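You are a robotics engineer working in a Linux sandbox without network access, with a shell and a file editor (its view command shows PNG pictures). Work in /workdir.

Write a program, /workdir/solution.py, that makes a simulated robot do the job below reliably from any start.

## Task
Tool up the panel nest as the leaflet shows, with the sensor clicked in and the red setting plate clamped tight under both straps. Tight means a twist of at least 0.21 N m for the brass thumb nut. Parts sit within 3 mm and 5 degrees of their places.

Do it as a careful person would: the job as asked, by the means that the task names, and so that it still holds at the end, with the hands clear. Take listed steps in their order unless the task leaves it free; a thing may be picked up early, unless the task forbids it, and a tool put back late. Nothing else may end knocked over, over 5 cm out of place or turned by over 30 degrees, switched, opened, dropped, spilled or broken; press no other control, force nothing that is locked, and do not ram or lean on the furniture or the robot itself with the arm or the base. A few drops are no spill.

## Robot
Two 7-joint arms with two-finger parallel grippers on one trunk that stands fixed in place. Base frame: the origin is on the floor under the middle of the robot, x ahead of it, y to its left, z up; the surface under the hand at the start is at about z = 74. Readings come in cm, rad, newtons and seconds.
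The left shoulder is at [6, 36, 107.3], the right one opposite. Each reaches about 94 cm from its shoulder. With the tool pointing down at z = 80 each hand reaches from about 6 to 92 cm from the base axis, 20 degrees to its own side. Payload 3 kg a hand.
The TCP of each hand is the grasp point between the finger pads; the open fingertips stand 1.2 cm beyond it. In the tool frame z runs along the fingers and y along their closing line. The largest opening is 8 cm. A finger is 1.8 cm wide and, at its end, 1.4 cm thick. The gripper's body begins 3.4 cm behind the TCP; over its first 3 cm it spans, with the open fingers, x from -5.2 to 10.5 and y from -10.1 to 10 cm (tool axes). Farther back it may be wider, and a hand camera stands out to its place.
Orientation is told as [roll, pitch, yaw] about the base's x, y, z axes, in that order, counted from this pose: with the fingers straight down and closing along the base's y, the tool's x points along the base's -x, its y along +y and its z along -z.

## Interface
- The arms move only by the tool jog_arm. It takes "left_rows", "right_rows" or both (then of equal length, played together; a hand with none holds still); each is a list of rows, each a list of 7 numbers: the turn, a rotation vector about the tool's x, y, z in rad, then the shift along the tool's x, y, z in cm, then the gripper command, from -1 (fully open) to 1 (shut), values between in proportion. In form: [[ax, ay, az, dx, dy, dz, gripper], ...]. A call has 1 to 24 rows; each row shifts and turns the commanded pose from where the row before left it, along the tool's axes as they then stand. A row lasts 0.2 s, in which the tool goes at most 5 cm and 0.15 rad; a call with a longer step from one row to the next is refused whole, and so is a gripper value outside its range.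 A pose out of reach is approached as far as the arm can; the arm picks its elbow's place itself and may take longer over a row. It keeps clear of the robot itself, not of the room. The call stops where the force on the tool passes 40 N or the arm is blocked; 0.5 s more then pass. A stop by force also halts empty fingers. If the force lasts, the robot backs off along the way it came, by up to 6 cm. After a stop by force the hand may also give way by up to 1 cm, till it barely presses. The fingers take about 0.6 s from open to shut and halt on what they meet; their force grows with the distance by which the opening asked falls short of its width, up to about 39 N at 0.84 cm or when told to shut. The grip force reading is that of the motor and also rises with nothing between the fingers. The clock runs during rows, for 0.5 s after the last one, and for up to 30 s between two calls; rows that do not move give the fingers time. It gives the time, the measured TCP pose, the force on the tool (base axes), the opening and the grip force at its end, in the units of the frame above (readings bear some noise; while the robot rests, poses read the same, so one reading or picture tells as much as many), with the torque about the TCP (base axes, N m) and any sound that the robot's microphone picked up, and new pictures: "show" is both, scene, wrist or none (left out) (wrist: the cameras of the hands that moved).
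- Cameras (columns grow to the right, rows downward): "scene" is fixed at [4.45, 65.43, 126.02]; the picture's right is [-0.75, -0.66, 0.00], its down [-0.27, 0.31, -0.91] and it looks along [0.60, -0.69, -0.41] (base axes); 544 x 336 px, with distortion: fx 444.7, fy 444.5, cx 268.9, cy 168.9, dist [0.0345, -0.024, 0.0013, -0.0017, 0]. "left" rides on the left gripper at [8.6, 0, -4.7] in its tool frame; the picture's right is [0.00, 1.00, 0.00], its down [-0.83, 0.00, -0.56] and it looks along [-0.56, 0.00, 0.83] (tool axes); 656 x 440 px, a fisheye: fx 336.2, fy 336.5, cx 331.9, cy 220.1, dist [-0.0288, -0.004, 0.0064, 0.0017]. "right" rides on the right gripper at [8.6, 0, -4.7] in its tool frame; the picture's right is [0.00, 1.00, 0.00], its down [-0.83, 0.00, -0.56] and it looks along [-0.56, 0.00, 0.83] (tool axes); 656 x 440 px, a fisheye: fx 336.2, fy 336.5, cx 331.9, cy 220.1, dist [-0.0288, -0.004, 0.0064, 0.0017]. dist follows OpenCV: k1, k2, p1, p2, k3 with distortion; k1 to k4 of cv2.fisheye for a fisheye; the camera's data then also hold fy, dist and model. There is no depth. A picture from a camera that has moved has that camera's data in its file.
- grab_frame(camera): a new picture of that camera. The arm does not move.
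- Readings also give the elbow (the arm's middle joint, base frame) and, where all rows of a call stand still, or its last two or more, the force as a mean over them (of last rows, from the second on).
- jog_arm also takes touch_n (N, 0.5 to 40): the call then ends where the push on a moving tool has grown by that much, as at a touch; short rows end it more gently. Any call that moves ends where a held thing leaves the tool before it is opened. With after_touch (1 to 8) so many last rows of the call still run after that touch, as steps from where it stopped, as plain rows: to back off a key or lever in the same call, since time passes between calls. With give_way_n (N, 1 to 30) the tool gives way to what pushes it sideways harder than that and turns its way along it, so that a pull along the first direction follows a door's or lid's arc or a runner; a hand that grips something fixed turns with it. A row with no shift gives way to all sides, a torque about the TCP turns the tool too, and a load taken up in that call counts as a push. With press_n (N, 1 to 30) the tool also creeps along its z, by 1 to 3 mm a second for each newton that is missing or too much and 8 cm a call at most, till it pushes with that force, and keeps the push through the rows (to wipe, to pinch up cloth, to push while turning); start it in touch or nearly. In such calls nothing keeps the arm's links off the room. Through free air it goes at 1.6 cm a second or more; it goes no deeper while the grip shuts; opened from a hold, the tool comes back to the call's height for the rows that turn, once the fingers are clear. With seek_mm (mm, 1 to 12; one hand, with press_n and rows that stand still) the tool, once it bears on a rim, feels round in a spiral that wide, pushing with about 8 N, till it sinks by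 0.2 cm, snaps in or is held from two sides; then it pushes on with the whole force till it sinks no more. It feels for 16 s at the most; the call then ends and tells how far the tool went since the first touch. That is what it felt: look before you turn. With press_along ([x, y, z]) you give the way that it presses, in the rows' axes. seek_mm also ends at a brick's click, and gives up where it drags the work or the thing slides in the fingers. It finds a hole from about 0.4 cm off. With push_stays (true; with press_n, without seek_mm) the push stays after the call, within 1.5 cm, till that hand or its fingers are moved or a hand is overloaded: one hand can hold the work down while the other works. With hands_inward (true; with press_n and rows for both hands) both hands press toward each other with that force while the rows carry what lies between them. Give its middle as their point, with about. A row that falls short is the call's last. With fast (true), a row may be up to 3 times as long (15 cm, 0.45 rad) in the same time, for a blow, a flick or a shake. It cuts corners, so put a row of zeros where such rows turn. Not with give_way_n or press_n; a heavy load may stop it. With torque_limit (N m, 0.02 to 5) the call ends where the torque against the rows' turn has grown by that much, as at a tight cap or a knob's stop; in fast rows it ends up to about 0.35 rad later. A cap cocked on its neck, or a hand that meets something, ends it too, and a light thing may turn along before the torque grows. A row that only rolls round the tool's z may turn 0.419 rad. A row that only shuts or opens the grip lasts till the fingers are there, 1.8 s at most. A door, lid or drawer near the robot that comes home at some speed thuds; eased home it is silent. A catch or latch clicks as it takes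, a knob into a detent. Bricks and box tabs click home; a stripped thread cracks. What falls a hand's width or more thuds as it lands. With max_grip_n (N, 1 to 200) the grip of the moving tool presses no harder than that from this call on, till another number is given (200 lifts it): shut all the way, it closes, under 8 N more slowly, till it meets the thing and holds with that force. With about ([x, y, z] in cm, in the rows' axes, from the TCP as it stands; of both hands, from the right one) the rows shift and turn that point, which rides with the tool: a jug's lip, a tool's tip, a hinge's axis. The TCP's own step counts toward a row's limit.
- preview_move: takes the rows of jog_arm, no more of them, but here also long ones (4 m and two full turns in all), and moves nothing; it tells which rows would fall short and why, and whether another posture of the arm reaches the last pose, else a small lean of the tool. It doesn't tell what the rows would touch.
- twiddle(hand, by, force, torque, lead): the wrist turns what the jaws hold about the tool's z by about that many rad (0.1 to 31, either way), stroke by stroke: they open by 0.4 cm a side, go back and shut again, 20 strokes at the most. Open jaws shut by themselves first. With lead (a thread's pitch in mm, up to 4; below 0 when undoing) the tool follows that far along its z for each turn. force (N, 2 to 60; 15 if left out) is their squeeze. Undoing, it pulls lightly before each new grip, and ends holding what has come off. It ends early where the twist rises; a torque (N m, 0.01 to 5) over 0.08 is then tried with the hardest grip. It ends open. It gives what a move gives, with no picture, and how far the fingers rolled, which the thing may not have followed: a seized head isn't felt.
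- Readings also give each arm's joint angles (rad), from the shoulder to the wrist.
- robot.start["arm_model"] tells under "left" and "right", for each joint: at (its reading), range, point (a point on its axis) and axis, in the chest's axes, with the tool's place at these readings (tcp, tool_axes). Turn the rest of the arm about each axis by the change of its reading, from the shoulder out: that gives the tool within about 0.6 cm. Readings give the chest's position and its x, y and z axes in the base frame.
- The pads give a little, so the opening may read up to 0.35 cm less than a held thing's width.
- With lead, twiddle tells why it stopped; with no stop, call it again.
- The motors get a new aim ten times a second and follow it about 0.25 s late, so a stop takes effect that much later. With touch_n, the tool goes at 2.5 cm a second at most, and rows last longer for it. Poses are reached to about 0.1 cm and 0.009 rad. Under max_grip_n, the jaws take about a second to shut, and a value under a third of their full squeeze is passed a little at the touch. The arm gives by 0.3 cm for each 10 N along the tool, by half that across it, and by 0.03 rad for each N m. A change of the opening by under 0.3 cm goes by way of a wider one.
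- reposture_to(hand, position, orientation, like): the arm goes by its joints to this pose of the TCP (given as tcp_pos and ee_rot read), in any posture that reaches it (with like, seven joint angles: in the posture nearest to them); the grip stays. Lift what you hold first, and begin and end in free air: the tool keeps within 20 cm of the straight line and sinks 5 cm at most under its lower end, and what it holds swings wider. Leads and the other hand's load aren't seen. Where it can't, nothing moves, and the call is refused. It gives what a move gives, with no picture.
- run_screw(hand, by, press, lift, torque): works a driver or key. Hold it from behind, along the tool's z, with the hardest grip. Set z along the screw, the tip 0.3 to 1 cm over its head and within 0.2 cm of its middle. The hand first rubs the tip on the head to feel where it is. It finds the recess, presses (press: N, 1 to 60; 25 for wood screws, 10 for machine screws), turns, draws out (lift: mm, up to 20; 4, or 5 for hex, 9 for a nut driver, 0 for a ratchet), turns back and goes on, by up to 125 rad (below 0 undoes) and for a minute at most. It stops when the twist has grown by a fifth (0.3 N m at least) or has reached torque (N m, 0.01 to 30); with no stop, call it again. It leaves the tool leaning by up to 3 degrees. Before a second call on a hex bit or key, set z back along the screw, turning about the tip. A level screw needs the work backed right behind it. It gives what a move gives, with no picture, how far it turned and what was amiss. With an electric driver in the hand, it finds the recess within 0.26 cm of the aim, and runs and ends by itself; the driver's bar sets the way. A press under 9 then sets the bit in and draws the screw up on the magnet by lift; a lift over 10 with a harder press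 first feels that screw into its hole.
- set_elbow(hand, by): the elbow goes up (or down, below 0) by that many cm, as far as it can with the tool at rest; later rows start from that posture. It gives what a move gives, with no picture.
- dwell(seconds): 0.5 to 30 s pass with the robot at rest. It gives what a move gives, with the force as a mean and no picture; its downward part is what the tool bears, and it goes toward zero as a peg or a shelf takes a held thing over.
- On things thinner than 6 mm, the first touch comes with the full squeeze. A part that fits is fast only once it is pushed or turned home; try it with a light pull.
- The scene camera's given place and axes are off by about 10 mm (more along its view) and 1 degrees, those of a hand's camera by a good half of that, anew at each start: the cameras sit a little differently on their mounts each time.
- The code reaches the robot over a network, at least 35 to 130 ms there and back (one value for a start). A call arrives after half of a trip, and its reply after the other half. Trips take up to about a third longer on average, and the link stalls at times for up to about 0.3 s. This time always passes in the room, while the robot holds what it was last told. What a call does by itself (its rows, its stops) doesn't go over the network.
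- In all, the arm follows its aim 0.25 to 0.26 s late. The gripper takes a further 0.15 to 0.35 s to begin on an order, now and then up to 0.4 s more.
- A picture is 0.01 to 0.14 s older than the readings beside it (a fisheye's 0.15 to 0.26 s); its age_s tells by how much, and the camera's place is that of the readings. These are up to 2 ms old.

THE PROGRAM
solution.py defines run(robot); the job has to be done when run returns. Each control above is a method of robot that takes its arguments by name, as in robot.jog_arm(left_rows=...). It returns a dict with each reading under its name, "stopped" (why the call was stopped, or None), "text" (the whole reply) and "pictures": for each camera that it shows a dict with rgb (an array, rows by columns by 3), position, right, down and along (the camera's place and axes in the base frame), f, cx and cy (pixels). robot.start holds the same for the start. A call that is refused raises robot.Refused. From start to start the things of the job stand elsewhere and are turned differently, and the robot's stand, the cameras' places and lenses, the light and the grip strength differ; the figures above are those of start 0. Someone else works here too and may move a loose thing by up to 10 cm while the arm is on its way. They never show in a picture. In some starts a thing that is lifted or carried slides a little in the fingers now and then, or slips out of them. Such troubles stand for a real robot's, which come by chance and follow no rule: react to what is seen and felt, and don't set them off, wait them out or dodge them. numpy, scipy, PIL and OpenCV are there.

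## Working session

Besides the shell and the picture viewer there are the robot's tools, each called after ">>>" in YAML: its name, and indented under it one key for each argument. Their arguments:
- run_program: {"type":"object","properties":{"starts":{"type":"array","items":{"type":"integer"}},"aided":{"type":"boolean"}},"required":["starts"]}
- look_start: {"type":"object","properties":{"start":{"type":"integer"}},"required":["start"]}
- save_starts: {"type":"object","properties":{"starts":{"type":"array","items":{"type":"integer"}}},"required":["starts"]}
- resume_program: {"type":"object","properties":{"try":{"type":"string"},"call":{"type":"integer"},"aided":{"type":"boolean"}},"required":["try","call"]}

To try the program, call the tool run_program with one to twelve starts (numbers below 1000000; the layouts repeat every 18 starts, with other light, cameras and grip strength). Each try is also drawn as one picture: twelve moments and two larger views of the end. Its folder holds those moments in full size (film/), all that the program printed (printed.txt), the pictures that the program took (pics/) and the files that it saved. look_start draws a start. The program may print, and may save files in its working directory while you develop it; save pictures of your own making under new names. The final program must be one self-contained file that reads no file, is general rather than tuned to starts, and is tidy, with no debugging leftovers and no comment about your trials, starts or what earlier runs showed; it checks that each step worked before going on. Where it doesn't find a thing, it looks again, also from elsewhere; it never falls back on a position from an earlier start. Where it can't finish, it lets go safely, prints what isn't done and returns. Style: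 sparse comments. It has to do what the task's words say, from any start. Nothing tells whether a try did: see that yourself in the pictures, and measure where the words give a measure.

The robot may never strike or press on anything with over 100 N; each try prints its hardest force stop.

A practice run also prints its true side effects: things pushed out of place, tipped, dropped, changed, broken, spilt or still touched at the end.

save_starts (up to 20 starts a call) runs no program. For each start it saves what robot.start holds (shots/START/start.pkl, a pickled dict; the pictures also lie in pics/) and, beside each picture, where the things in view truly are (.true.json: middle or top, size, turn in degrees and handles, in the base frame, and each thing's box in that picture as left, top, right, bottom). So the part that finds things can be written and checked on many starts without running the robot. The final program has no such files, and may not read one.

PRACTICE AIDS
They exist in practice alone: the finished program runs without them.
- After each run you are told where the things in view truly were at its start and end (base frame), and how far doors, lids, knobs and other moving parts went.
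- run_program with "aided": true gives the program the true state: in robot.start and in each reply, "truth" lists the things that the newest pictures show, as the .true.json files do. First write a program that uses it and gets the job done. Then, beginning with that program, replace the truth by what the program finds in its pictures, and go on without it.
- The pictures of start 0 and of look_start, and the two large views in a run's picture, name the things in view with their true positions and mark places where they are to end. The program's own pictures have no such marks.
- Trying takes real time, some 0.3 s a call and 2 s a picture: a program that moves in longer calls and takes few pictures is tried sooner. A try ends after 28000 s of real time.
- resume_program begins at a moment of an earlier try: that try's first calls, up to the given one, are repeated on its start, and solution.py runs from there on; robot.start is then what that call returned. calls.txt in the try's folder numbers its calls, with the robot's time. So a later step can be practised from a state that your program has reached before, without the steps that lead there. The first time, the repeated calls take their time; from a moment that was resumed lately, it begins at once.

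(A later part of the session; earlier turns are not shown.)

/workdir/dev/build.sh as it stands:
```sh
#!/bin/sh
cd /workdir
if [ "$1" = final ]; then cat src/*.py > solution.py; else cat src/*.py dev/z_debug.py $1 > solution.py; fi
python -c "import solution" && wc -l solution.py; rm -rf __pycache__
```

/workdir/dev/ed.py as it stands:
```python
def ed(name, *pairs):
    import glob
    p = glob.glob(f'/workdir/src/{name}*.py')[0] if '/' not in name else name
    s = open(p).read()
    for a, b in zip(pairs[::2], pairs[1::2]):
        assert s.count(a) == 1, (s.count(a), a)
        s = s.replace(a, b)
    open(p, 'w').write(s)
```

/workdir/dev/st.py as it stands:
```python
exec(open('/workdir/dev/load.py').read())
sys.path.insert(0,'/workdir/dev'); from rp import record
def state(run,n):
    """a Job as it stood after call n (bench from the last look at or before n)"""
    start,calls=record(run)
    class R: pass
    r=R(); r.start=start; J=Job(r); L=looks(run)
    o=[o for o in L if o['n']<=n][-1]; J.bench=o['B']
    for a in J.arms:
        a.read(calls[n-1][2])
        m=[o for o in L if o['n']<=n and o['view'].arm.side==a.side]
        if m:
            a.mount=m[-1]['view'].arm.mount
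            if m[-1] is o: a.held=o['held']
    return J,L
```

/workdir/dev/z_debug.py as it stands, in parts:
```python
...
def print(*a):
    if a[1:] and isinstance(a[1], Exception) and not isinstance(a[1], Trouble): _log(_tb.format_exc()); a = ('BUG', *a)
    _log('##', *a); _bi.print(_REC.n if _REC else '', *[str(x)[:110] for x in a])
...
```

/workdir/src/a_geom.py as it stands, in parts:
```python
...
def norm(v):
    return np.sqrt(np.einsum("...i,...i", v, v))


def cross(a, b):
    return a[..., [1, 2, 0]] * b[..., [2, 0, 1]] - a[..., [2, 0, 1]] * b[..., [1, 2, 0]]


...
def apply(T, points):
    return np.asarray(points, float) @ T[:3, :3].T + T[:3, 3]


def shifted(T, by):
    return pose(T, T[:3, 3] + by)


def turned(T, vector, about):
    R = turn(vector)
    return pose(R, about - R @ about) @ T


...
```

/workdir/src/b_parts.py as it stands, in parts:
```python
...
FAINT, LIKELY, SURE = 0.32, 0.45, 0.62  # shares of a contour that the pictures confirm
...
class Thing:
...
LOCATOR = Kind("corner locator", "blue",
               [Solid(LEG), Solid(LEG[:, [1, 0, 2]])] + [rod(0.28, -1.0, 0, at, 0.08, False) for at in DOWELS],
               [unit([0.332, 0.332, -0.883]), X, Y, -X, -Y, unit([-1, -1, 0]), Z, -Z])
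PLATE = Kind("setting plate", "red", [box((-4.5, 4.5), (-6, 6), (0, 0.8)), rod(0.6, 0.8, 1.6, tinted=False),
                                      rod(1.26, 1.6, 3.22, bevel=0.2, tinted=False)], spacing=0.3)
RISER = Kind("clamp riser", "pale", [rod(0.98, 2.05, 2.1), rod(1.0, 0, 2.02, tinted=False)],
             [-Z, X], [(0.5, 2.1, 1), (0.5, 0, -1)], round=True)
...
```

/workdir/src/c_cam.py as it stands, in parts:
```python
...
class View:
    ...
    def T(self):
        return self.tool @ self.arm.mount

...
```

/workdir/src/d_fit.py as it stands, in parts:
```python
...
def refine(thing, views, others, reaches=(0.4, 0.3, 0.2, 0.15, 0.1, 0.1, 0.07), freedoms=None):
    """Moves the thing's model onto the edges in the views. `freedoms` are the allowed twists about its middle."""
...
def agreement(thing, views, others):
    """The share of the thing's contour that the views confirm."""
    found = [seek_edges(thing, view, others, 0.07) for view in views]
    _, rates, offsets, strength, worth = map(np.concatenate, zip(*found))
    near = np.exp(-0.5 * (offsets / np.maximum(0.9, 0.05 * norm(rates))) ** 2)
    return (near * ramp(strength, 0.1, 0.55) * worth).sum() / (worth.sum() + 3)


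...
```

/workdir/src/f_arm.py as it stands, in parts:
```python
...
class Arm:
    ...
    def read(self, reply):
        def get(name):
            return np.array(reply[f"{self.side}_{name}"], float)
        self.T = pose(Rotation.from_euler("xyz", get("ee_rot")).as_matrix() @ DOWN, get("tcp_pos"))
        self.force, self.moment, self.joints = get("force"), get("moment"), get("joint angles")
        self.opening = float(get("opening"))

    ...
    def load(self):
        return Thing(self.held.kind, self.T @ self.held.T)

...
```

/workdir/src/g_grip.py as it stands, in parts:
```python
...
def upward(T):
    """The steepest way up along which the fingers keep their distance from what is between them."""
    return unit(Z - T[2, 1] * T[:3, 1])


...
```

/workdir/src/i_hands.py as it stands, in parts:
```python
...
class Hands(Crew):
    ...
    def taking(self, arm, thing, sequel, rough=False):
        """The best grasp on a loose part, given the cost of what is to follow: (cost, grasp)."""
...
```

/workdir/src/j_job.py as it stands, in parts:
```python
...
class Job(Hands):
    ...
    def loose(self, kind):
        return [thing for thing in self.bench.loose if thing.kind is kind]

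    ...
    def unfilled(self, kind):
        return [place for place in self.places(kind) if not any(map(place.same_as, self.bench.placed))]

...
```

```bash
cd /workdir && python - <<'EOF'
import sys; sys.path.insert(0,'dev')
from ed import ed
ed('d_','''    strength = (slope / (slope + 0.1) * np.minimum(1, 1.6 * fitting))[:, 1:-1] * crest * (slope[:, 1:-1] > 0.06)
''','''    strength = (slope / (slope + 0.1) * (slope > 0.06) * np.clip(1.6 * fitting, view.leeway, 1))[:, 1:-1] * crest
''')
ed('c_','''        self.fixtures, self.tints, self.tellings = [], {}, {}
''','''        self.fixtures, self.tints, self.tellings = [], {}, {}
        self.leeway = 0.0  # how much an edge counts that lacks the part's colour
''')
ed('i_','''        y = arm.T[:3, 1]
        down = -upward(arm.T) if abs(y[2]) < 0.9 else arm.T[:3, 2]
        freedoms = [np.r_[down, 0, 0, 0], np.r_[cross(y, load.middle - apply(arm.T, 0.7 * Z)), y],
                    np.r_[cross(y, down), 0, 0, 0]] + [np.r_[0, 0, 0, load.T[:3, 2]]] * (load.kind in (LOCATOR, PLATE))
        fit = Thing(load.kind, load.T, agreement(load, views, others))
        starts = [(1, 0, 0), (2, 0, 0), (4, 0, 0), *product((2, 4), (0, 0.4), (0, -0.25, 0.25, -0.5, 0.5))]
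        for count, slide, pitch in starts:
            if fit.score < 0.8 - 0.2 * bool(slide or pitch):
                guess = Thing(load.kind, shifted(turned(load.T, pitch * y, load.middle), slide * down))
                guess = refine(guess, views, others, (0.3, 0.2, 0.15, 0.1, 0.07), freedoms[:count])
                if guess.score > max(FAINT, fit.score + 0.05 * count):
                    fit = guess
''','''        for view in views:
            view.leeway = 0.45
        y = arm.T[:3, 1]
        down = -upward(arm.T) if abs(y[2]) < 0.9 else arm.T[:3, 2]
        pivot = np.r_[cross(y, load.middle - apply(arm.T, 0.7 * Z)), y]
        freedoms = [glide(0.3 * y), glide(down), pivot, glide(cross(y, down))]
        freedoms += [np.r_[0, 0, 0, load.T[:3, 2]]] * (load.kind in (LOCATOR, PLATE))
        fit = Thing(load.kind, load.T, agreement(load, views, others))
        starts = *product((0, 1, 2, 4), [0], [0]), *product((2, 4), (0, 0.4), (0, -0.25, 0.25, -0.5, 0.5))
        for count, slide, pitch in starts:
            if fit.score < 0.8 - 0.2 * bool(slide or pitch):
                guess = Thing(load.kind, shifted(turned(load.T, pitch * y, load.middle), slide * down))
                guess = refine(guess, views, others, (0.3, 0.2, 0.15, 0.1, 0.07), freedoms[:count + 1])
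                unlikely = 0.05 * count + 0.15 * norm(cross(guess.middle - load.middle, down))
                if guess.score > max(FAINT, fit.score + unlikely):
                    fit = guess
''')
ed('a_','''def heading(T):''','''def glide(direction):
    """The twist that moves along the direction without turning."""
    return np.r_[direction, 0, 0, 0]


def heading(T):''')
ed('e_','[np.r_[Z, 0, 0, 0]] + [','[glide(Z)] + [')
ed('j_','freedoms=[np.r_[Z, 0, 0, 0], np.r_[arm.T[:3, 1], 0, 0, 0]])','freedoms=[glide(Z), glide(arm.T[:3, 1])])')
EOF
grep -n "slipped\|^> pick\|CHAOS" runs/013_start17/log.txt | grep -B2 "locator slipped" | cut -c1-220; for r in runs/009_* runs/011_* runs/013_*; do grep -h "^> pick\|slipped\|CHAOS" $r/log.txt | awk -v r=$r '/^> pick/{p=$0;c=0} /CHAOS/{c=1} /Setback.*slipped/{if(!c)print r,p}' ; done | cut -c1-200
```

```text
717:> pick left corner locator[38.43 14.62 75.53] t28 s0.75 G(p[-0.3   0.31  2.14] y[-1.  0.  0.] z[ 0.    0.2  -0.98] w3.0 o4.2) (v,v)
733:## CHAOS corner locator
737:## Setback: the corner locator slipped out of the fingers
738:> recover the corner locator slipped out of the fingers
795:> pick right corner locator[48.13  0.6  74.97] t90 s0.80 G(p[-2.21  0.6   1.05] y[ 0. -1.  0.] z[ 1.  0. -0.] w1.2 o2.4) (v,v)
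806:## Setback: the corner locator slipped out of the fingers
807:> recover the corner locator slipped out of the fingers
833:> pick right corner locator[48.88  0.02 74.97] t90 s0.86 G(p[-2.21  0.6   1.05] y[ 0. -1.  0.] z[ 1.  0. -0.] w1.2 o2.4) (v,v)
850:## Setback: the corner locator slipped out of the fingers
851:> recover the corner locator slipped out of the fingers
--
940:> pick left corner locator[73.81 34.13 75.53] t28 s0.67 G(p[-0.3   0.31  2.14] y[1. 0. 0.] z[ 0.    0.2  -0.98] w3.0 o4.2) (v,v)
977:> pick left corner locator[54.21 42.31 75.53] t28 s0.77 G(p[ 0.31 -0.3   2.14] y[ 0. -1.  0.] z[ 0.2   0.   -0.98] w3.0 o4.2) (v,v)
988:## Setback: the corner locator slipped out of the fingers
989:> recover the corner locator slipped out of the fingers
runs/009_start0 > pick left corner locator[59.15 10.5  75.61] t28 s0.69 G(p[ 0.31 -0.3   2.14] y[ 0. -1.  0.] z[ 0.2   0.   -0.98] w3.0 o4.2) (v,v)
runs/011_start3 > pick left corner locator[44.72 17.01 75.62] t28 s0.85 G(p[-0.3   0.31  2.14] y[1. 0. 0.] z[ 0.    0.2  -0.98] w3.0 o4.2) (v,v)
runs/011_start3 > pick left corner locator[46.48 26.46 75.62] t28 s0.85 G(p[-0.3   0.31  2.14] y[1. 0. 0.] z[ 0.    0.2  -0.98] w3.0 o4.2) (v,v)
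runs/013_start12 > pick right strap clamp[ 72.75 -41.9   74.45] t0 s0.91 G(p[1.4  0.   1.51] y[0. 1. 0.] z[ 0.  0. -1.] w2.0 o3.2) (v,v)
runs/013_start14 > pick right thumb nut[ 60.01 -24.48  80.24] t0 s0.73 G(p[0.   0.   1.54] y[-0. -1.  0.] z[ 0.  0. -1.] w2.8 o4.0) (v,v)
runs/013_start14 > pick right thumb nut[ 60.01 -24.48  80.24] t0 s0.73 G(p[0.   0.   1.54] y[-0.87 -0.5   0.  ] z[ 0.  0. -1.] w2.8 o4.0) (v,v)
runs/013_start14 > pick right thumb nut[ 60.01 -24.48  80.25] t0 s0.72 G(p[0.   0.   1.54] y[-0.71 -0.71  0.  ] z[ 0.  0. -1.] w2.8 o4.0) (v,v)
runs/013_start14 > pick right thumb nut[ 60.01 -24.48  80.23] t0 s0.72 G(p[0.   0.   1.54] y[-0.71 -0.71  0.  ] z[ 0.  0. -1.] w2.8 o4.0) (v,v)
runs/013_start14 > pick right thumb nut[ 60.01 -24.48  80.27] t0 s0.65 G(p[0.   0.   1.54] y[0.26 0.97 0.  ] z[ 0.  0. -1.] w2.8 o4.0) (v,v)
runs/013_start14 > pick right thumb nut[ 60.01 -24.48  80.25] t0 s0.66 G(p[0.   0.   1.54] y[-0.71  0.71  0.  ] z[ 0.  0. -1.] w2.8 o4.0) (v,v)
runs/013_start14 > pick right thumb nut[ 60.01 -24.48  80.27] t0 s0.72 G(p[0.   0.   1.54] y[-0.71 -0.71  0.  ] z[ 0.  0. -1.] w2.8 o4.0) (v,v)
runs/013_start14 > pick right thumb nut[ 60.01 -24.48  80.25] t0 s0.64 G(p[0.   0.   1.54] y[0.26 0.97 0.  ] z[ 0.  0. -1.] w2.8 o4.0) (v,v)
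runs/013_start14 > pick right thumb nut[ 60.01 -24.48  80.26] t0 s0.64 G(p[0.   0.   1.54] y[0.5  0.87 0.  ] z[ 0.  0. -1.] w2.8 o4.0) (v,v)
runs/013_start14 > pick right thumb nut[ 60.01 -24.48  80.23] t0 s0.65 G(p[0.   0.   1.54] y[-1.  0.  0.] z[ 0.  0. -1.] w2.8 o4.0) (v,v)
runs/013_start14 > pick right thumb nut[ 60.01 -24.48  80.25] t0 s0.64 G(p[0.   0.   1.54] y[ 0.26 -0.97  0.  ] z[ 0.  0. -1.] w2.8 o4.0) (v,v)
runs/013_start14 > pick right thumb nut[ 60.01 -24.48  80.23] t0 s0.63 G(p[0.   0.   1.54] y[ 0.26 -0.97  0.  ] z[ 0.  0. -1.] w2.8 o4.0) (v,v)
runs/013_start14 > pick right thumb nut[ 60.01 -24.48  80.26] t0 s0.75 G(p[0.   0.   1.54] y[-0.71 -0.71  0.  ] z[ 0.  0. -1.] w2.8 o4.0) (v,v)
runs/013_start14 > pick right thumb nut[ 60.01 -24.48  80.24] t0 s0.65 G(p[0.   0.   1.54] y[0.87 0.5  0.  ] z[ 0.  0. -1.] w2.8 o4.0) (v,v)
runs/013_start14 > pick right thumb nut[ 60.01 -24.48  80.24] t0 s0.69 G(p[0.   0.   1.54] y[0.97 0.26 0.  ] z[ 0.  0. -1.] w2.8 o4.0) (v,v,v,v)
runs/013_start14 > pick right thumb nut[ 60.01 -24.48  80.22] t0 s0.65 G(p[0.   0.   1.54] y[-0.5  -0.87  0.  ] z[ 0.  0. -1.] w2.8 o4.0) (v,v)
runs/013_start17 > pick right lifter shoe[37.64 35.75 74.54] t180 s0.68 G(p[ 0.07  0.   -1.54] y[-0.01  1.    0.  ] z[-0.2  -0.    0.98] w0.8 o2.0) (v,v)
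runs/013_start17 > pick right corner locator[48.13  0.6  74.97] t90 s0.80 G(p[-2.21  0.6   1.05] y[ 0. -1.  0.] z[ 1.  0. -0.] w1.2 o2.4) (v,v)
runs/013_start17 > pick right corner locator[48.88  0.02 74.97] t90 s0.86 G(p[-2.21  0.6   1.05] y[ 0. -1.  0.] z[ 1.  0. -0.] w1.2 o2.4) (v,v)
runs/013_start17 > pick left corner locator[54.21 42.31 75.53] t28 s0.77 G(p[ 0.31 -0.3   2.14] y[ 0. -1.  0.] z[ 0.2   0.   -0.98] w3.0 o4.2) (v,v)
runs/013_start29 > pick right clamp riser[57.21 -4.11 76.08] t0 s0.76 G(p[0.   0.   1.84] y[-0.97 -0.22  0.  ] z[ 0.  0. -1.] w2.0 o3.2) (v,v)
runs/013_start29 > pick right strap clamp[ 74.18 -36.01  74.48] t0 s0.89 G(p[1.4  0.   1.51] y[ 0. -1.  0.] z[ 0.  0. -1.] w2.0 o3.2) (v,v)grep: runs/011_start5/log.txt: No such file or directory
grep: runs/011_start6/log.txt: No such file or directory
grep: runs/011_start7/log.txt: No such file or directory
grep: runs/011_start8/log.txt: No such file or directory
```

```bash
cd /workdir && sed -n '789,806p;833,850p' runs/013_start17/log.txt | sed -E 's/ +/ /g' | cut -c1-170
```

```text
> taking right corner locator[48.13 0.6 74.97] t90 s0.80 f
< taking (inf,None) 1s
> taking left corner locator[48.13 0.6 74.97] t90 s0.80 f
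< taking (inf,None) 0s
> taking right corner locator[48.13 0.6 74.97] t90 s0.80 f
< taking (1.03,G(p[-2.21 0.6 1.05] y[ 0. -1. 0.] z[ 1. 0. -0.] w1.2 o2.4)) 1s
> pick right corner locator[48.13 0.6 74.97] t90 s0.80 G(p[-2.21 0.6 1.05] y[ 0. -1. 0.] z[ 1. 0. -0.] w1.2 o2.4) (v,v)
541 1106s R 6r [48.05 0.16 80.3 ] [-0. -0.01 -0.06] F [-0. -0. -0.] Mz 0.02 o 2.89 
542 1108s R 3r [48.05 0.17 80.3 ] [-0. -0.01 -0.06] F [-0. -0. 0.] Mz 0.01 o 2.41 
543 1109s R 2r [48.09 0.01 78.78] [ 0. 0.01 -0.05] F [ 0. -1. -0.] Mz -0.01 o 2.41 
544 1110s R 1r {'show': 'wrist'} [48.08 0.03 78.76] [ 0. 0. -0.05] F [-0. -0. -0.] Mz 0.02 o 2.41 
545 1111s R 2r {'touch_n': 5} [48. 0.21 78.3 ] [ 0. 0.01 -0.07] F [-0. 0. -1.] Mz 0.03 o 2.41 
546 1112s R 3r {'touch_n': 5} [48.06 0.07 77.67] [-0. -0.01 -0.07] F [-1. 0. -0.] Mz -0.01 o 2.41 
547 1113s R 4r {'touch_n': 4} [48.04 0.18 77.33] [ 0. 0.01 -0.07] F [-0. 1. -0.] Mz 0.02 o 2.41 
548 1115s R 3r [48.04 0.18 77.35] [ 0. 0.01 -0.07] F [ 0. -0. 1.] Mz -0.01 o 1.12 
549 1116s R 3r [48.04 0.18 77.35] [ 0. 0.01 -0.07] F [-0. 0. 0.] Mz -0.05 o 1.12 
550 1118s R 5r [48.11 0.16 81.46] [ 0. 0.01 -0.07] F [ 1. 0. -0.] Mz 0.01 o 0.0 stopped in row 5 (right hand): the held thing left the tool; the commanded pose is now the
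## Setback: the corner locator slipped out of the fingers
> pick right corner locator[48.88 0.02 74.97] t90 s0.86 G(p[-2.21 0.6 1.05] y[ 0. -1. 0.] z[ 1. 0. -0.] w1.2 o2.4) (v,v)
565 1147s R 5r [48.93 -0.52 80.25] [ 0.01 -0. 0.2 ] F [-1. 0. -0.] Mz 0.0 o 1.01 
566 1148s R 3r [48.93 -0.53 80.25] [ 0.01 -0. 0.2 ] F [-0. 0. -1.] Mz 0.02 o 2.39 
567 1149s R 2r [48.88 -0.35 78.85] [-0.01 0.01 0.2 ] F [ 0. 0. -0.] Mz 0.01 o 2.39 
568 1150s R 1r {'show': 'wrist'} [48.88 -0.35 78.86] [-0.01 0.01 0.2 ] F [0. 1. 1.] Mz 0.01 o 2.39 
569 1151s R 2r {'touch_n': 5} [48.97 -0.31 78.39] [-0. -0. 0.19] F [-0. 0. -0.] Mz -0.01 o 2.39 
570 1152s R 1r {'touch_n': 5} [48.92 -0.45 78.3 ] [ 0.01 -0. 0.19] F [-0. -0. -1.] Mz -0.02 o 2.39 
571 1153s R 3r {'touch_n': 5} [48.94 -0.5 77.61] [-0.01 0.01 0.18] F [-1. -0. -0.] Mz 0.01 o 2.39 
572 1154s R 3r {'touch_n': 4} [48.83 -0.36 77.39] [ 0.01 -0. 0.18] F [-1. -0. -1.] Mz 0.0 o 2.39 
573 1156s R 3r [48.82 -0.35 77.38] [ 0.01 -0. 0.19] F [ 0. -0. -0.] Mz 0.01 o 1.12 
574 1157s R 3r [48.83 -0.35 77.38] [ 0.01 -0. 0.19] F [-0. -1. -0.] Mz 0.01 o 1.12 
575 1158s R 5r [48.79 -0.48 81.4 ] [ 0.01 -0. 0.19] F [ 0. -0. -1.] Mz 0.01 o 1.12 
> see_held right
576 1159s R 1r {'show': 'wrist'} [48.78 -0.46 81.38] [ 0.01 -0. 0.19] F [ 1. -0. -1.] Mz 0.03 o 1.12 
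 held moved [-0.2 0. 0.14] [-0. -6.7 -0. ] mid [-0.33 0.45 2.55] score 0.64
> hand_over right
577 1162s R 22r [46.79 -0.51 82.99] [ 0.24 0.14 -0.38] F [ 0. -0. 1.] Mz -0.01 o 0.0 stopped in row 9 (right hand): the held thing left the tool; the commanded pose is no
## Setback: the corner locator slipped out of the fingers
```

```bash
cd /workdir && grep -n "cannot get at" runs/013_start20/log.txt | head -2; awk '/^[0-9]/{n=$1} /cannot get at/{print n; exit}' runs/013_start20/log.txt; cat > dev/n11.py <<'EOF'
exec(open('/workdir/dev/st.py').read())
J,L=state('013_start20',int(sys.argv[1])); J.bench.wanted=J.unfilled(RISER)
for t in J.loose(RISER):
    print(t.middle,np.degrees(t.tilt))
    for rough in False,True:
        for arm in J.arms: print(rough,arm.side,J.taking(arm,t,J.laying,rough)[0])
EOF
python dev/n11.py $(awk '/^[0-9]/{n=$1} /Setback.*cannot get at/{k++; if(k==2){print n; exit}}' runs/013_start20/log.txt); dev/build.sh dev/chaos.py
```

```text
654:## Setback: the fingers cannot get at the clamp riser
655:> recover the fingers cannot get at the clamp riser
447
[ 60.752 -12.121  75.018] 90.00000000006939
False left inf
False right inf
True left 3.8084896769661962
True right 2.341812824818583
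1877 solution.py
```

>>> run_program:
  starts: [14,20,17,3,8,16,31,10]
  aided: true

```text
start 14: the program ran to its end; ended at 2101 s after 966 calls; force stops 0; side effects: none; picture: runs/014_start14/film.png
truly, at the start (base frame, cm): lifter shoe middle [41.1, 14.1, 75.2], turned 1.0 degrees; corner locator middle [41.3, -1.1, 75.4], turned -152.0 degrees; lifter shoe middle [72.8, 4.8, 75.2], turned 80.0 degrees; corner locator middle [81.1, 16.7, 75.4], turned 65.0 degrees; lifter shoe middle [52.2, 6.0, 75.2], turned -48.0 degrees; corner locator middle [49.1, -11.3, 75.4], turned 123.0 degrees; lifter shoe middle [68.9, -3.7, 75.1], turned -178.0 degrees; corner locator middle [72.7, -2.3, 75.4], turned 88.0 degrees; setting plate middle [67.9, -34.9, 75.7], turned -93.0 degrees; clamp riser middle [68.5, -61.6, 75.1], turned 32.0 degrees; strap clamp middle [71.9, -53.5, 74.5], turned -109.0 degrees; clamp riser middle [44.2, -23.1, 75.1], turned 1.0 degrees; strap clamp middle [51.4, -42.7, 74.5], turned -176.0 degrees; gloss sensor middle [50.5, -16.4, 75.0], turned -6.0 degrees; brass thumb nut middle [42.6, -14.3, 74.9], turned 18.0 degrees; brass thumb nut middle [48.9, -49.6, 74.9], turned 37.0 degrees
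truly, at the end (base frame, cm): lifter shoe middle [58.0, -18.4, 76.0], turned -49.0 degrees; corner locator middle [64.2, -9.2, 76.5], turned 0.0 degrees; lifter shoe middle [62.0, -11.6, 76.0], turned 155.0 degrees; corner locator middle [55.7, -20.7, 76.5], turned -180.0 degrees; corner locator middle [55.8, -9.2, 76.5], turned 90.0 degrees; corner locator middle [64.3, -20.7, 76.5], turned -89.0 degrees; setting plate middle [60.0, -15.0, 78.8], turned -90.0 degrees; clamp riser middle [60.0, -5.5, 77.1], turned -177.0 degrees; strap clamp middle [60.1, -7.1, 78.6], turned 90.0 degrees; clamp riser middle [60.0, -24.5, 77.1], turned -71.0 degrees; strap clamp middle [60.0, -22.8, 78.6], turned -90.0 degrees; brass thumb nut middle [60.0, -5.5, 80.0], turned -93.0 degrees; brass thumb nut middle [60.0, -24.5, 80.0], turned -106.0 degrees
92 CHAOS lifter shoe
95 Setback: the lifter shoe slipped out of the fingers
121 CHAOS lifter shoe
124 Setback: the lifter shoe slipped out of the fingers
227 Setback: the lifter shoe slipped out of the fingers
383 CHAOS corner locator
386 Setback: the corner locator slipped out of the fingers
662 CHAOS strap clamp
665 Setback: the strap clamp slipped out of the fingers
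748 CHAOS thumb nut
751 Setback: the thumb nut slipped out of the fingers
805 Setback: the thumb nut slipped out of the fingers
830 Setback: the thumb nut slipped out of the fingers
910 CHAOS strap
966 The nest is tooled up and clamped.

start 20: the program ran to its end; ended at 1970 s after 846 calls; force stops 0; side effects: none; picture: runs/014_start20/film.png
truly, at the start (base frame, cm): lifter shoe middle [36.6, 27.5, 75.2], turned -23.0 degrees; corner locator middle [72.4, 26.3, 75.4], turned 11.0 degrees; lifter shoe middle [74.8, 34.0, 75.2], turned -38.0 degrees; corner locator middle [72.0, 19.4, 75.4], turned -26.0 degrees; lifter shoe middle [49.0, 6.9, 75.2], turned -12.0 degrees; corner locator middle [51.8, 41.4, 75.4], turned 23.0 degrees; lifter shoe middle [85.0, 29.3, 75.2], turned -101.0 degrees; corner locator middle [71.3, 11.7, 75.4], turned 132.0 degrees; setting plate middle [68.7, -24.6, 75.7], turned -95.0 degrees; clamp riser middle [50.4, 12.3, 75.1], turned 166.0 degrees; strap clamp middle [70.7, -49.5, 74.5], turned -147.0 degrees; clamp riser middle [47.1, -27.1, 75.1], turned 62.0 degrees; strap clamp middle [58.0, -30.3, 74.5], turned -19.0 degrees; gloss sensor middle [41.5, 32.2, 75.0], turned 116.0 degrees; brass thumb nut middle [71.1, -14.7, 74.9], turned 177.0 degrees; brass thumb nut middle [48.2, -21.5, 74.9], turned 113.0 degrees
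truly, at the end (base frame, cm): lifter shoe middle [62.0, -3.4, 76.0], turned 164.0 degrees; corner locator middle [64.2, -5.7, 76.5], turned -90.0 degrees; lifter shoe middle [58.0, -3.4, 76.0], turned -95.0 degrees; corner locator middle [55.7, 5.8, 76.5], turned 90.0 degrees; lifter shoe middle [62.0, 3.4, 76.0], turned 18.0 degrees; corner locator middle [55.7, -5.7, 76.5], turned -180.0 degrees; lifter shoe middle [58.0, 3.4, 76.0], turned 95.0 degrees; corner locator middle [64.3, 5.8, 76.5], turned 0.0 degrees; setting plate middle [59.9, 0.0, 78.8], turned -90.0 degrees; clamp riser middle [60.0, -9.5, 77.1], turned 130.0 degrees; strap clamp middle [59.9, 7.9, 78.6], turned 89.0 degrees; clamp riser middle [60.0, 9.6, 77.1], turned 93.0 degrees; strap clamp middle [59.9, -7.9, 78.6], turned -89.0 degrees; gloss sensor middle [60.0, 0.0, 76.0], turned 34.0 degrees; brass thumb nut middle [60.0, 9.5, 80.0], turned 149.0 degrees; brass thumb nut middle [60.0, -9.5, 80.0], turned 91.0 degrees
48 Setback: the sensor is no longer where it was
58 Setback: the sensor is no longer where it was
153 CHAOS lifter shoe
156 Setback: the lifter shoe slipped out of the fingers
371 CHAOS corner locator
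374 Setback: the corner locator slipped out of the fingers
536 CHAOS setting plate
539 Setback: the setting plate slipped out of the fingers
557 Setback: the clamp riser is no longer where it was
662 CHAOS strap clamp
665 Setback: the strap clamp slipped out of the fingers
791 CHAOS strap
846 The nest is tooled up and clamped.

start 17: the program ran to its end; ended at 2557 s after 1161 calls; force stops 0; side effects: none; picture: runs/014_start17/film.png
truly, at the start (base frame, cm): lifter shoe middle [46.6, 22.7, 75.2], turned 172.0 degrees; corner locator middle [71.5, 21.0, 75.4], turned 92.0 degrees; lifter shoe middle [76.3, 9.3, 75.2], turned -52.0 degrees; corner locator middle [73.2, 33.8, 75.4], turned -22.0 degrees; lifter shoe middle [54.2, 9.8, 75.2], turned 156.0 degrees; corner locator middle [54.9, 42.7, 75.4], turned 157.0 degrees; lifter shoe middle [47.4, 4.1, 75.2], turned 114.0 degrees; corner locator middle [38.6, 15.4, 75.4], turned -158.0 degrees; setting plate middle [49.0, -27.2, 75.7], turned 16.0 degrees; clamp riser middle [74.4, 0.2, 75.1], turned -35.0 degrees; strap clamp middle [73.1, -37.5, 74.5], turned 65.0 degrees; clamp riser middle [47.6, -3.1, 75.1], turned 81.0 degrees; strap clamp middle [64.6, -50.5, 74.5], turned -154.0 degrees; gloss sensor middle [68.6, -14.8, 75.0], turned -138.0 degrees; brass thumb nut middle [73.7, -8.8, 74.9], turned 78.0 degrees; brass thumb nut middle [67.1, -40.3, 74.9], turned -162.0 degrees
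truly, at the end (base frame, cm): corner locator middle [55.7, 0.7, 76.5], turned 90.0 degrees; corner locator middle [64.2, 0.8, 76.5], turned 0.0 degrees; corner locator middle [64.3, -10.7, 76.5], turned -90.0 degrees; corner locator middle [55.7, -10.7, 76.5], turned -180.0 degrees; setting plate middle [60.0, -5.0, 78.8], turned 90.0 degrees; clamp riser middle [60.0, -14.4, 77.1], turned 26.0 degrees; strap clamp middle [60.1, 3.0, 78.6], turned 90.0 degrees; clamp riser middle [60.0, 4.5, 77.1], turned 110.0 degrees; strap clamp middle [59.9, -12.9, 78.6], turned -89.0 degrees; brass thumb nut middle [60.0, 4.5, 80.0], turned 54.0 degrees; brass thumb nut middle [60.0, -14.5, 80.0], turned 27.0 degrees
134 Setback: the lifter shoe is no longer where it was
148 Setback: the lifter shoe is no longer where it was
202 CHAOS lifter shoe
205 Setback: the lifter shoe slipped out of the fingers
409 CHAOS corner locator
412 Setback: the corner locator slipped out of the fingers
707 CHAOS strap clamp
710 Setback: the strap clamp slipped out of the fingers
867 Setback: no loose strap clamp was found
925 Setback: the strap clamp did not go in
1005 Setback: the thumb nut slipped out of the fingers
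1104 CHAOS strap
1161 The nest is tooled up and clamped.

start 3: the program ran to its end; ended at 1784 s after 789 calls; force stops 0; side effects: none; picture: runs/014_start3/film.png
truly, at the start (base frame, cm): lifter shoe middle [39.2, 24.9, 75.2], turned 117.0 degrees; corner locator middle [46.1, 25.8, 75.4], turned 15.0 degrees; lifter shoe middle [73.9, 31.4, 75.2], turned -34.0 degrees; corner locator middle [44.2, 16.4, 75.4], turned 3.0 degrees; lifter shoe middle [45.5, 31.8, 75.2], turned -125.0 degrees; corner locator middle [74.8, 24.1, 75.4], turned -5.0 degrees; lifter shoe middle [47.0, -11.2, 75.2], turned 66.0 degrees; corner locator middle [70.6, 6.0, 75.4], turned 150.0 degrees; setting plate middle [75.4, -33.5, 75.7], turned -29.0 degrees; clamp riser middle [44.4, 2.7, 75.1], turned -30.0 degrees; strap clamp middle [56.5, -47.8, 74.5], turned 140.0 degrees; clamp riser middle [45.7, -25.0, 75.1], turned 76.0 degrees; strap clamp middle [70.9, -52.5, 74.5], turned 178.0 degrees; gloss sensor middle [71.1, -9.7, 75.0], turned -42.0 degrees; brass thumb nut middle [58.9, -29.4, 74.9], turned 85.0 degrees; brass thumb nut middle [77.0, -45.1, 74.9], turned -14.0 degrees
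truly, at the end (base frame, cm): lifter shoe middle [58.0, -6.6, 76.0], turned 116.0 degrees; corner locator middle [55.7, -15.7, 76.5], turned -180.0 degrees; lifter shoe middle [58.0, -13.4, 76.0], turned -41.0 degrees; corner locator middle [64.3, -15.7, 76.5], turned -90.0 degrees; lifter shoe middle [62.0, -13.4, 76.0], turned -93.0 degrees; corner locator middle [64.3, -4.2, 76.5], turned 0.0 degrees; lifter shoe middle [62.0, -6.6, 76.0], turned 83.0 degrees; corner locator middle [55.7, -4.2, 76.5], turned 90.0 degrees; setting plate middle [60.0, -9.9, 78.8], turned -90.0 degrees; clamp riser middle [60.0, -0.5, 77.1], turned 90.0 degrees; strap clamp middle [60.0, -2.1, 78.6], turned 90.0 degrees; clamp riser middle [60.0, -19.5, 77.1], turned 114.0 degrees; strap clamp middle [60.0, -17.9, 78.6], turned -89.0 degrees; gloss sensor middle [60.0, -10.0, 76.0], turned -13.0 degrees; brass thumb nut middle [60.0, -0.5, 80.0], turned 51.0 degrees; brass thumb nut middle [60.0, -19.5, 80.0], turned -42.0 degrees
199 CHAOS corner locator
202 Setback: the corner locator slipped out of the fingers
330 Setback: the corner locator slipped out of the fingers
357 Setback: the corner locator slipped out of the fingers
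436 CHAOS setting plate
439 Setback: the setting plate slipped out of the fingers
582 Setback: the strap clamp slipped out of the fingers
730 CHAOS strap
789 The nest is tooled up and clamped.

start 8: the program ran to its end; ended at 1726 s after 756 calls; force stops 0; side effects: none; picture: runs/014_start8/film.png
truly, at the start (base frame, cm): lifter shoe middle [54.4, 35.6, 75.2], turned -101.0 degrees; corner locator middle [61.3, 9.6, 75.4], turned 3.0 degrees; lifter shoe middle [71.0, 0.3, 75.2], turned 4.0 degrees; corner locator middle [74.7, 22.3, 75.4], turned -103.0 degrees; lifter shoe middle [60.6, 13.5, 75.2], turned -55.0 degrees; corner locator middle [52.1, 6.9, 75.4], turned -27.0 degrees; lifter shoe middle [49.5, 11.8, 75.2], turned 64.0 degrees; corner locator middle [61.1, 28.2, 75.4], turned -25.0 degrees; setting plate middle [75.5, -61.4, 75.7], turned -154.0 degrees; clamp riser middle [58.0, -40.9, 75.1], turned -161.0 degrees; strap clamp middle [48.2, -24.1, 74.5], turned -54.0 degrees; clamp riser middle [59.8, -51.4, 75.1], turned 149.0 degrees; strap clamp middle [61.7, -27.9, 74.5], turned 51.0 degrees; gloss sensor middle [67.7, 4.4, 75.0], turned 6.0 degrees; brass thumb nut middle [63.6, -37.2, 74.9], turned -96.0 degrees; brass thumb nut middle [88.8, -30.3, 74.9], turned 38.0 degrees
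truly, at the end (base frame, cm): corner locator middle [64.2, -15.8, 76.5], turned -90.0 degrees; corner locator middle [55.7, -15.7, 76.5], turned 180.0 degrees; corner locator middle [64.3, -4.3, 76.5], turned 1.0 degrees; corner locator middle [55.7, -4.2, 76.5], turned 90.0 degrees; setting plate middle [60.0, -10.1, 78.8], turned -90.0 degrees; clamp riser middle [60.0, -0.4, 77.1], turned -108.0 degrees; strap clamp middle [59.9, -17.9, 78.6], turned -90.0 degrees; clamp riser middle [60.1, -19.5, 77.1], turned 151.0 degrees; strap clamp middle [60.1, -2.0, 78.6], turned 90.0 degrees; brass thumb nut middle [60.0, -0.5, 80.0], turned -114.0 degrees; brass thumb nut middle [60.0, -19.5, 80.0], turned 14.0 degrees
88 CHAOS lifter shoe
91 Setback: the lifter shoe slipped out of the fingers
109 Setback: the lifter shoe is no longer where it was
122 Setback: the lifter shoe is no longer where it was
158 CHAOS lifter shoe
161 Setback: the lifter shoe slipped out of the fingers
518 CHAOS strap clamp
521 Setback: the strap clamp slipped out of the fingers
695 CHAOS strap
756 The nest is tooled up and clamped.

start 16: the program ran to its end; ended at 1709 s after 723 calls; force stops 0; side effects: none; picture: runs/014_start16/film.png
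truly, at the start (base frame, cm): lifter shoe middle [51.6, 3.9, 75.1], turned 12.0 degrees; corner locator middle [72.3, 2.1, 75.4], turned -75.0 degrees; lifter shoe middle [56.7, 39.5, 75.2], turned -154.0 degrees; corner locator middle [71.3, 20.6, 75.4], turned -117.0 degrees; lifter shoe middle [72.6, 9.5, 75.2], turned 87.0 degrees; corner locator middle [61.8, 23.8, 75.5], turned -16.0 degrees; lifter shoe middle [69.0, -7.3, 75.2], turned 26.0 degrees; corner locator middle [38.6, 14.7, 75.4], turned -80.0 degrees; setting plate middle [59.6, -31.8, 75.7], turned 112.0 degrees; clamp riser middle [48.7, -11.8, 75.1], turned -52.0 degrees; strap clamp middle [77.6, -42.6, 74.5], turned -74.0 degrees; clamp riser middle [67.9, -47.8, 75.1], turned -82.0 degrees; strap clamp middle [54.7, -46.3, 74.5], turned -151.0 degrees; gloss sensor middle [79.7, 8.2, 75.0], turned -158.0 degrees; brass thumb nut middle [69.8, -28.3, 74.9], turned 15.0 degrees; brass thumb nut middle [45.2, -28.5, 74.9], turned -95.0 degrees
truly, at the end (base frame, cm): lifter shoe middle [58.0, -13.4, 76.0], turned 18.0 degrees; corner locator middle [64.3, -4.2, 76.5], turned 0.0 degrees; lifter shoe middle [62.0, -6.6, 76.0], turned -104.0 degrees; corner locator middle [55.7, -15.8, 76.5], turned -180.0 degrees; lifter shoe middle [62.0, -13.4, 76.0], turned 29.0 degrees; corner locator middle [55.7, -4.3, 76.5], turned 90.0 degrees; lifter shoe middle [58.0, -6.6, 76.0], turned -22.0 degrees; corner locator middle [64.3, -15.8, 76.5], turned -90.0 degrees; setting plate middle [59.9, -10.1, 78.8], turned 90.0 degrees; clamp riser middle [60.0, -0.5, 77.1], turned 39.0 degrees; strap clamp middle [60.0, -2.2, 78.6], turned 91.0 degrees; clamp riser middle [60.0, -19.5, 77.1], turned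 -79.0 degrees; strap clamp middle [59.9, -17.9, 78.6], turned -90.0 degrees; gloss sensor middle [60.0, -10.0, 76.0], turned -135.0 degrees; brass thumb nut middle [60.0, -0.5, 80.0], turned -3.0 degrees; brass thumb nut middle [60.0, -19.5, 80.0], turned -120.0 degrees
222 CHAOS corner locator
225 Setback: the corner locator slipped out of the fingers
506 CHAOS strap clamp
509 Setback: the strap clamp slipped out of the fingers
583 CHAOS thumb nut
586 Setback: the thumb nut slipped out of the fingers
663 CHAOS strap
723 The nest is tooled up and clamped.

start 31: the program ran to its end; ended at 1807 s after 753 calls; force stops 0; side effects: none; picture: runs/014_start31/film.png
truly, at the start (base frame, cm): lifter shoe middle [51.0, 26.9, 75.2], turned 132.0 degrees; corner locator middle [75.0, 45.6, 75.7], turned 80.0 degrees; lifter shoe middle [60.1, 30.0, 75.2], turned 103.0 degrees; corner locator middle [51.3, 46.9, 75.4], turned 77.0 degrees; lifter shoe middle [78.6, 38.3, 75.1], turned -173.0 degrees; corner locator middle [80.1, 30.3, 75.4], turned 10.0 degrees; lifter shoe middle [89.7, 31.5, 75.2], turned -87.0 degrees; corner locator middle [79.7, 16.4, 75.4], turned -88.0 degrees; setting plate middle [75.1, -12.6, 75.7], turned 62.0 degrees; clamp riser middle [56.1, -28.4, 75.1], turned 180.0 degrees; strap clamp middle [90.1, -24.1, 74.5], turned -124.0 degrees; clamp riser middle [55.1, -11.6, 75.1], turned 124.0 degrees; strap clamp middle [54.7, -37.3, 74.5], turned 17.0 degrees; gloss sensor middle [80.2, 7.3, 75.0], turned -164.0 degrees; brass thumb nut middle [67.3, -47.8, 74.9], turned 132.0 degrees; brass thumb nut middle [84.1, -32.6, 74.9], turned 172.0 degrees
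truly, at the end (base frame, cm): corner locator middle [60.7, 10.8, 76.5], turned 90.0 degrees; corner locator middle [69.3, -0.7, 76.5], turned -90.0 degrees; corner locator middle [69.3, 10.8, 76.5], turned 0.0 degrees; corner locator middle [60.7, -0.7, 76.5], turned -180.0 degrees; setting plate middle [65.0, 5.1, 78.8], turned 90.0 degrees; clamp riser middle [65.0, -4.4, 77.1], turned -120.0 degrees; strap clamp middle [65.0, -2.9, 78.6], turned -89.0 degrees; clamp riser middle [64.9, 14.5, 77.1], turned -159.0 degrees; strap clamp middle [65.0, 12.9, 78.6], turned 91.0 degrees; brass thumb nut middle [65.0, -4.5, 80.0], turned 108.0 degrees; brass thumb nut middle [65.0, 14.5, 80.0], turned 149.0 degrees
90 CHAOS lifter shoe
93 Setback: the lifter shoe slipped out of the fingers
138 Setback: the lifter shoe is no longer where it was
151 Setback: the lifter shoe is no longer where it was
205 CHAOS lifter shoe
208 Setback: the lifter shoe slipped out of the fingers
354 CHAOS corner locator
357 Setback: the corner locator slipped out of the fingers
590 Setback: the thumb nut slipped out of the fingers
694 CHAOS strap
753 The nest is tooled up and clamped.

start 10: the program ran to its end; ended at 1955 s after 885 calls; force stops 0; side effects: none; picture: runs/014_start10/film.png
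truly, at the start (base frame, cm): lifter shoe middle [72.8, 34.5, 75.1], turned -78.0 degrees; corner locator middle [44.1, 35.6, 75.4], turned 116.0 degrees; lifter shoe middle [40.6, 28.4, 75.2], turned -120.0 degrees; corner locator middle [74.3, 29.8, 75.4], turned 89.0 degrees; lifter shoe middle [48.3, 11.3, 75.2], turned 92.0 degrees; corner locator middle [45.0, 46.5, 75.4], turned -173.0 degrees; lifter shoe middle [62.0, 37.1, 75.2], turned -155.0 degrees; corner locator middle [49.1, 4.3, 75.4], turned 115.0 degrees; setting plate middle [67.0, -12.0, 75.7], turned -90.0 degrees; clamp riser middle [59.5, -5.3, 75.1], turned -161.0 degrees; strap clamp middle [44.3, -24.6, 74.5], turned -31.0 degrees; clamp riser middle [58.8, -15.9, 75.1], turned 140.0 degrees; strap clamp middle [74.8, -33.6, 74.5], turned -50.0 degrees; gloss sensor middle [46.9, 18.3, 75.0], turned -32.0 degrees; brass thumb nut middle [75.6, -19.9, 74.9], turned 98.0 degrees; brass thumb nut middle [74.7, 6.7, 74.9], turned -150.0 degrees
truly, at the end (base frame, cm): corner locator middle [55.7, 4.3, 76.5], turned -180.0 degrees; corner locator middle [64.3, 4.3, 76.5], turned -90.0 degrees; corner locator middle [64.3, 15.8, 76.5], turned 0.0 degrees; corner locator middle [55.7, 15.8, 76.5], turned 90.0 degrees; setting plate middle [60.1, 10.0, 78.8], turned -90.0 degrees; clamp riser middle [60.0, 0.5, 77.1], turned -135.0 degrees; strap clamp middle [59.9, 2.1, 78.6], turned -89.0 degrees; clamp riser middle [59.9, 19.5, 77.1], turned 53.0 degrees; strap clamp middle [60.0, 18.0, 78.6], turned 90.0 degrees; brass thumb nut middle [60.0, 0.5, 80.0], turned 66.0 degrees; brass thumb nut middle [60.0, 19.5, 80.0], turned -175.0 degrees
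142 CHAOS lifter shoe
145 Setback: the lifter shoe slipped out of the fingers
186 CHAOS lifter shoe
189 Setback: the lifter shoe slipped out of the fingers
352 CHAOS corner locator
355 Setback: the corner locator slipped out of the fingers
579 CHAOS clamp riser
582 Setback: the clamp riser slipped out of the fingers
608 CHAOS clamp riser
611 Setback: the clamp riser slipped out of the fingers
665 Setback: the strap clamp is no longer where it was
678 Setback: the strap clamp is no longer where it was
828 CHAOS strap
885 The nest is tooled up and clamped.
```

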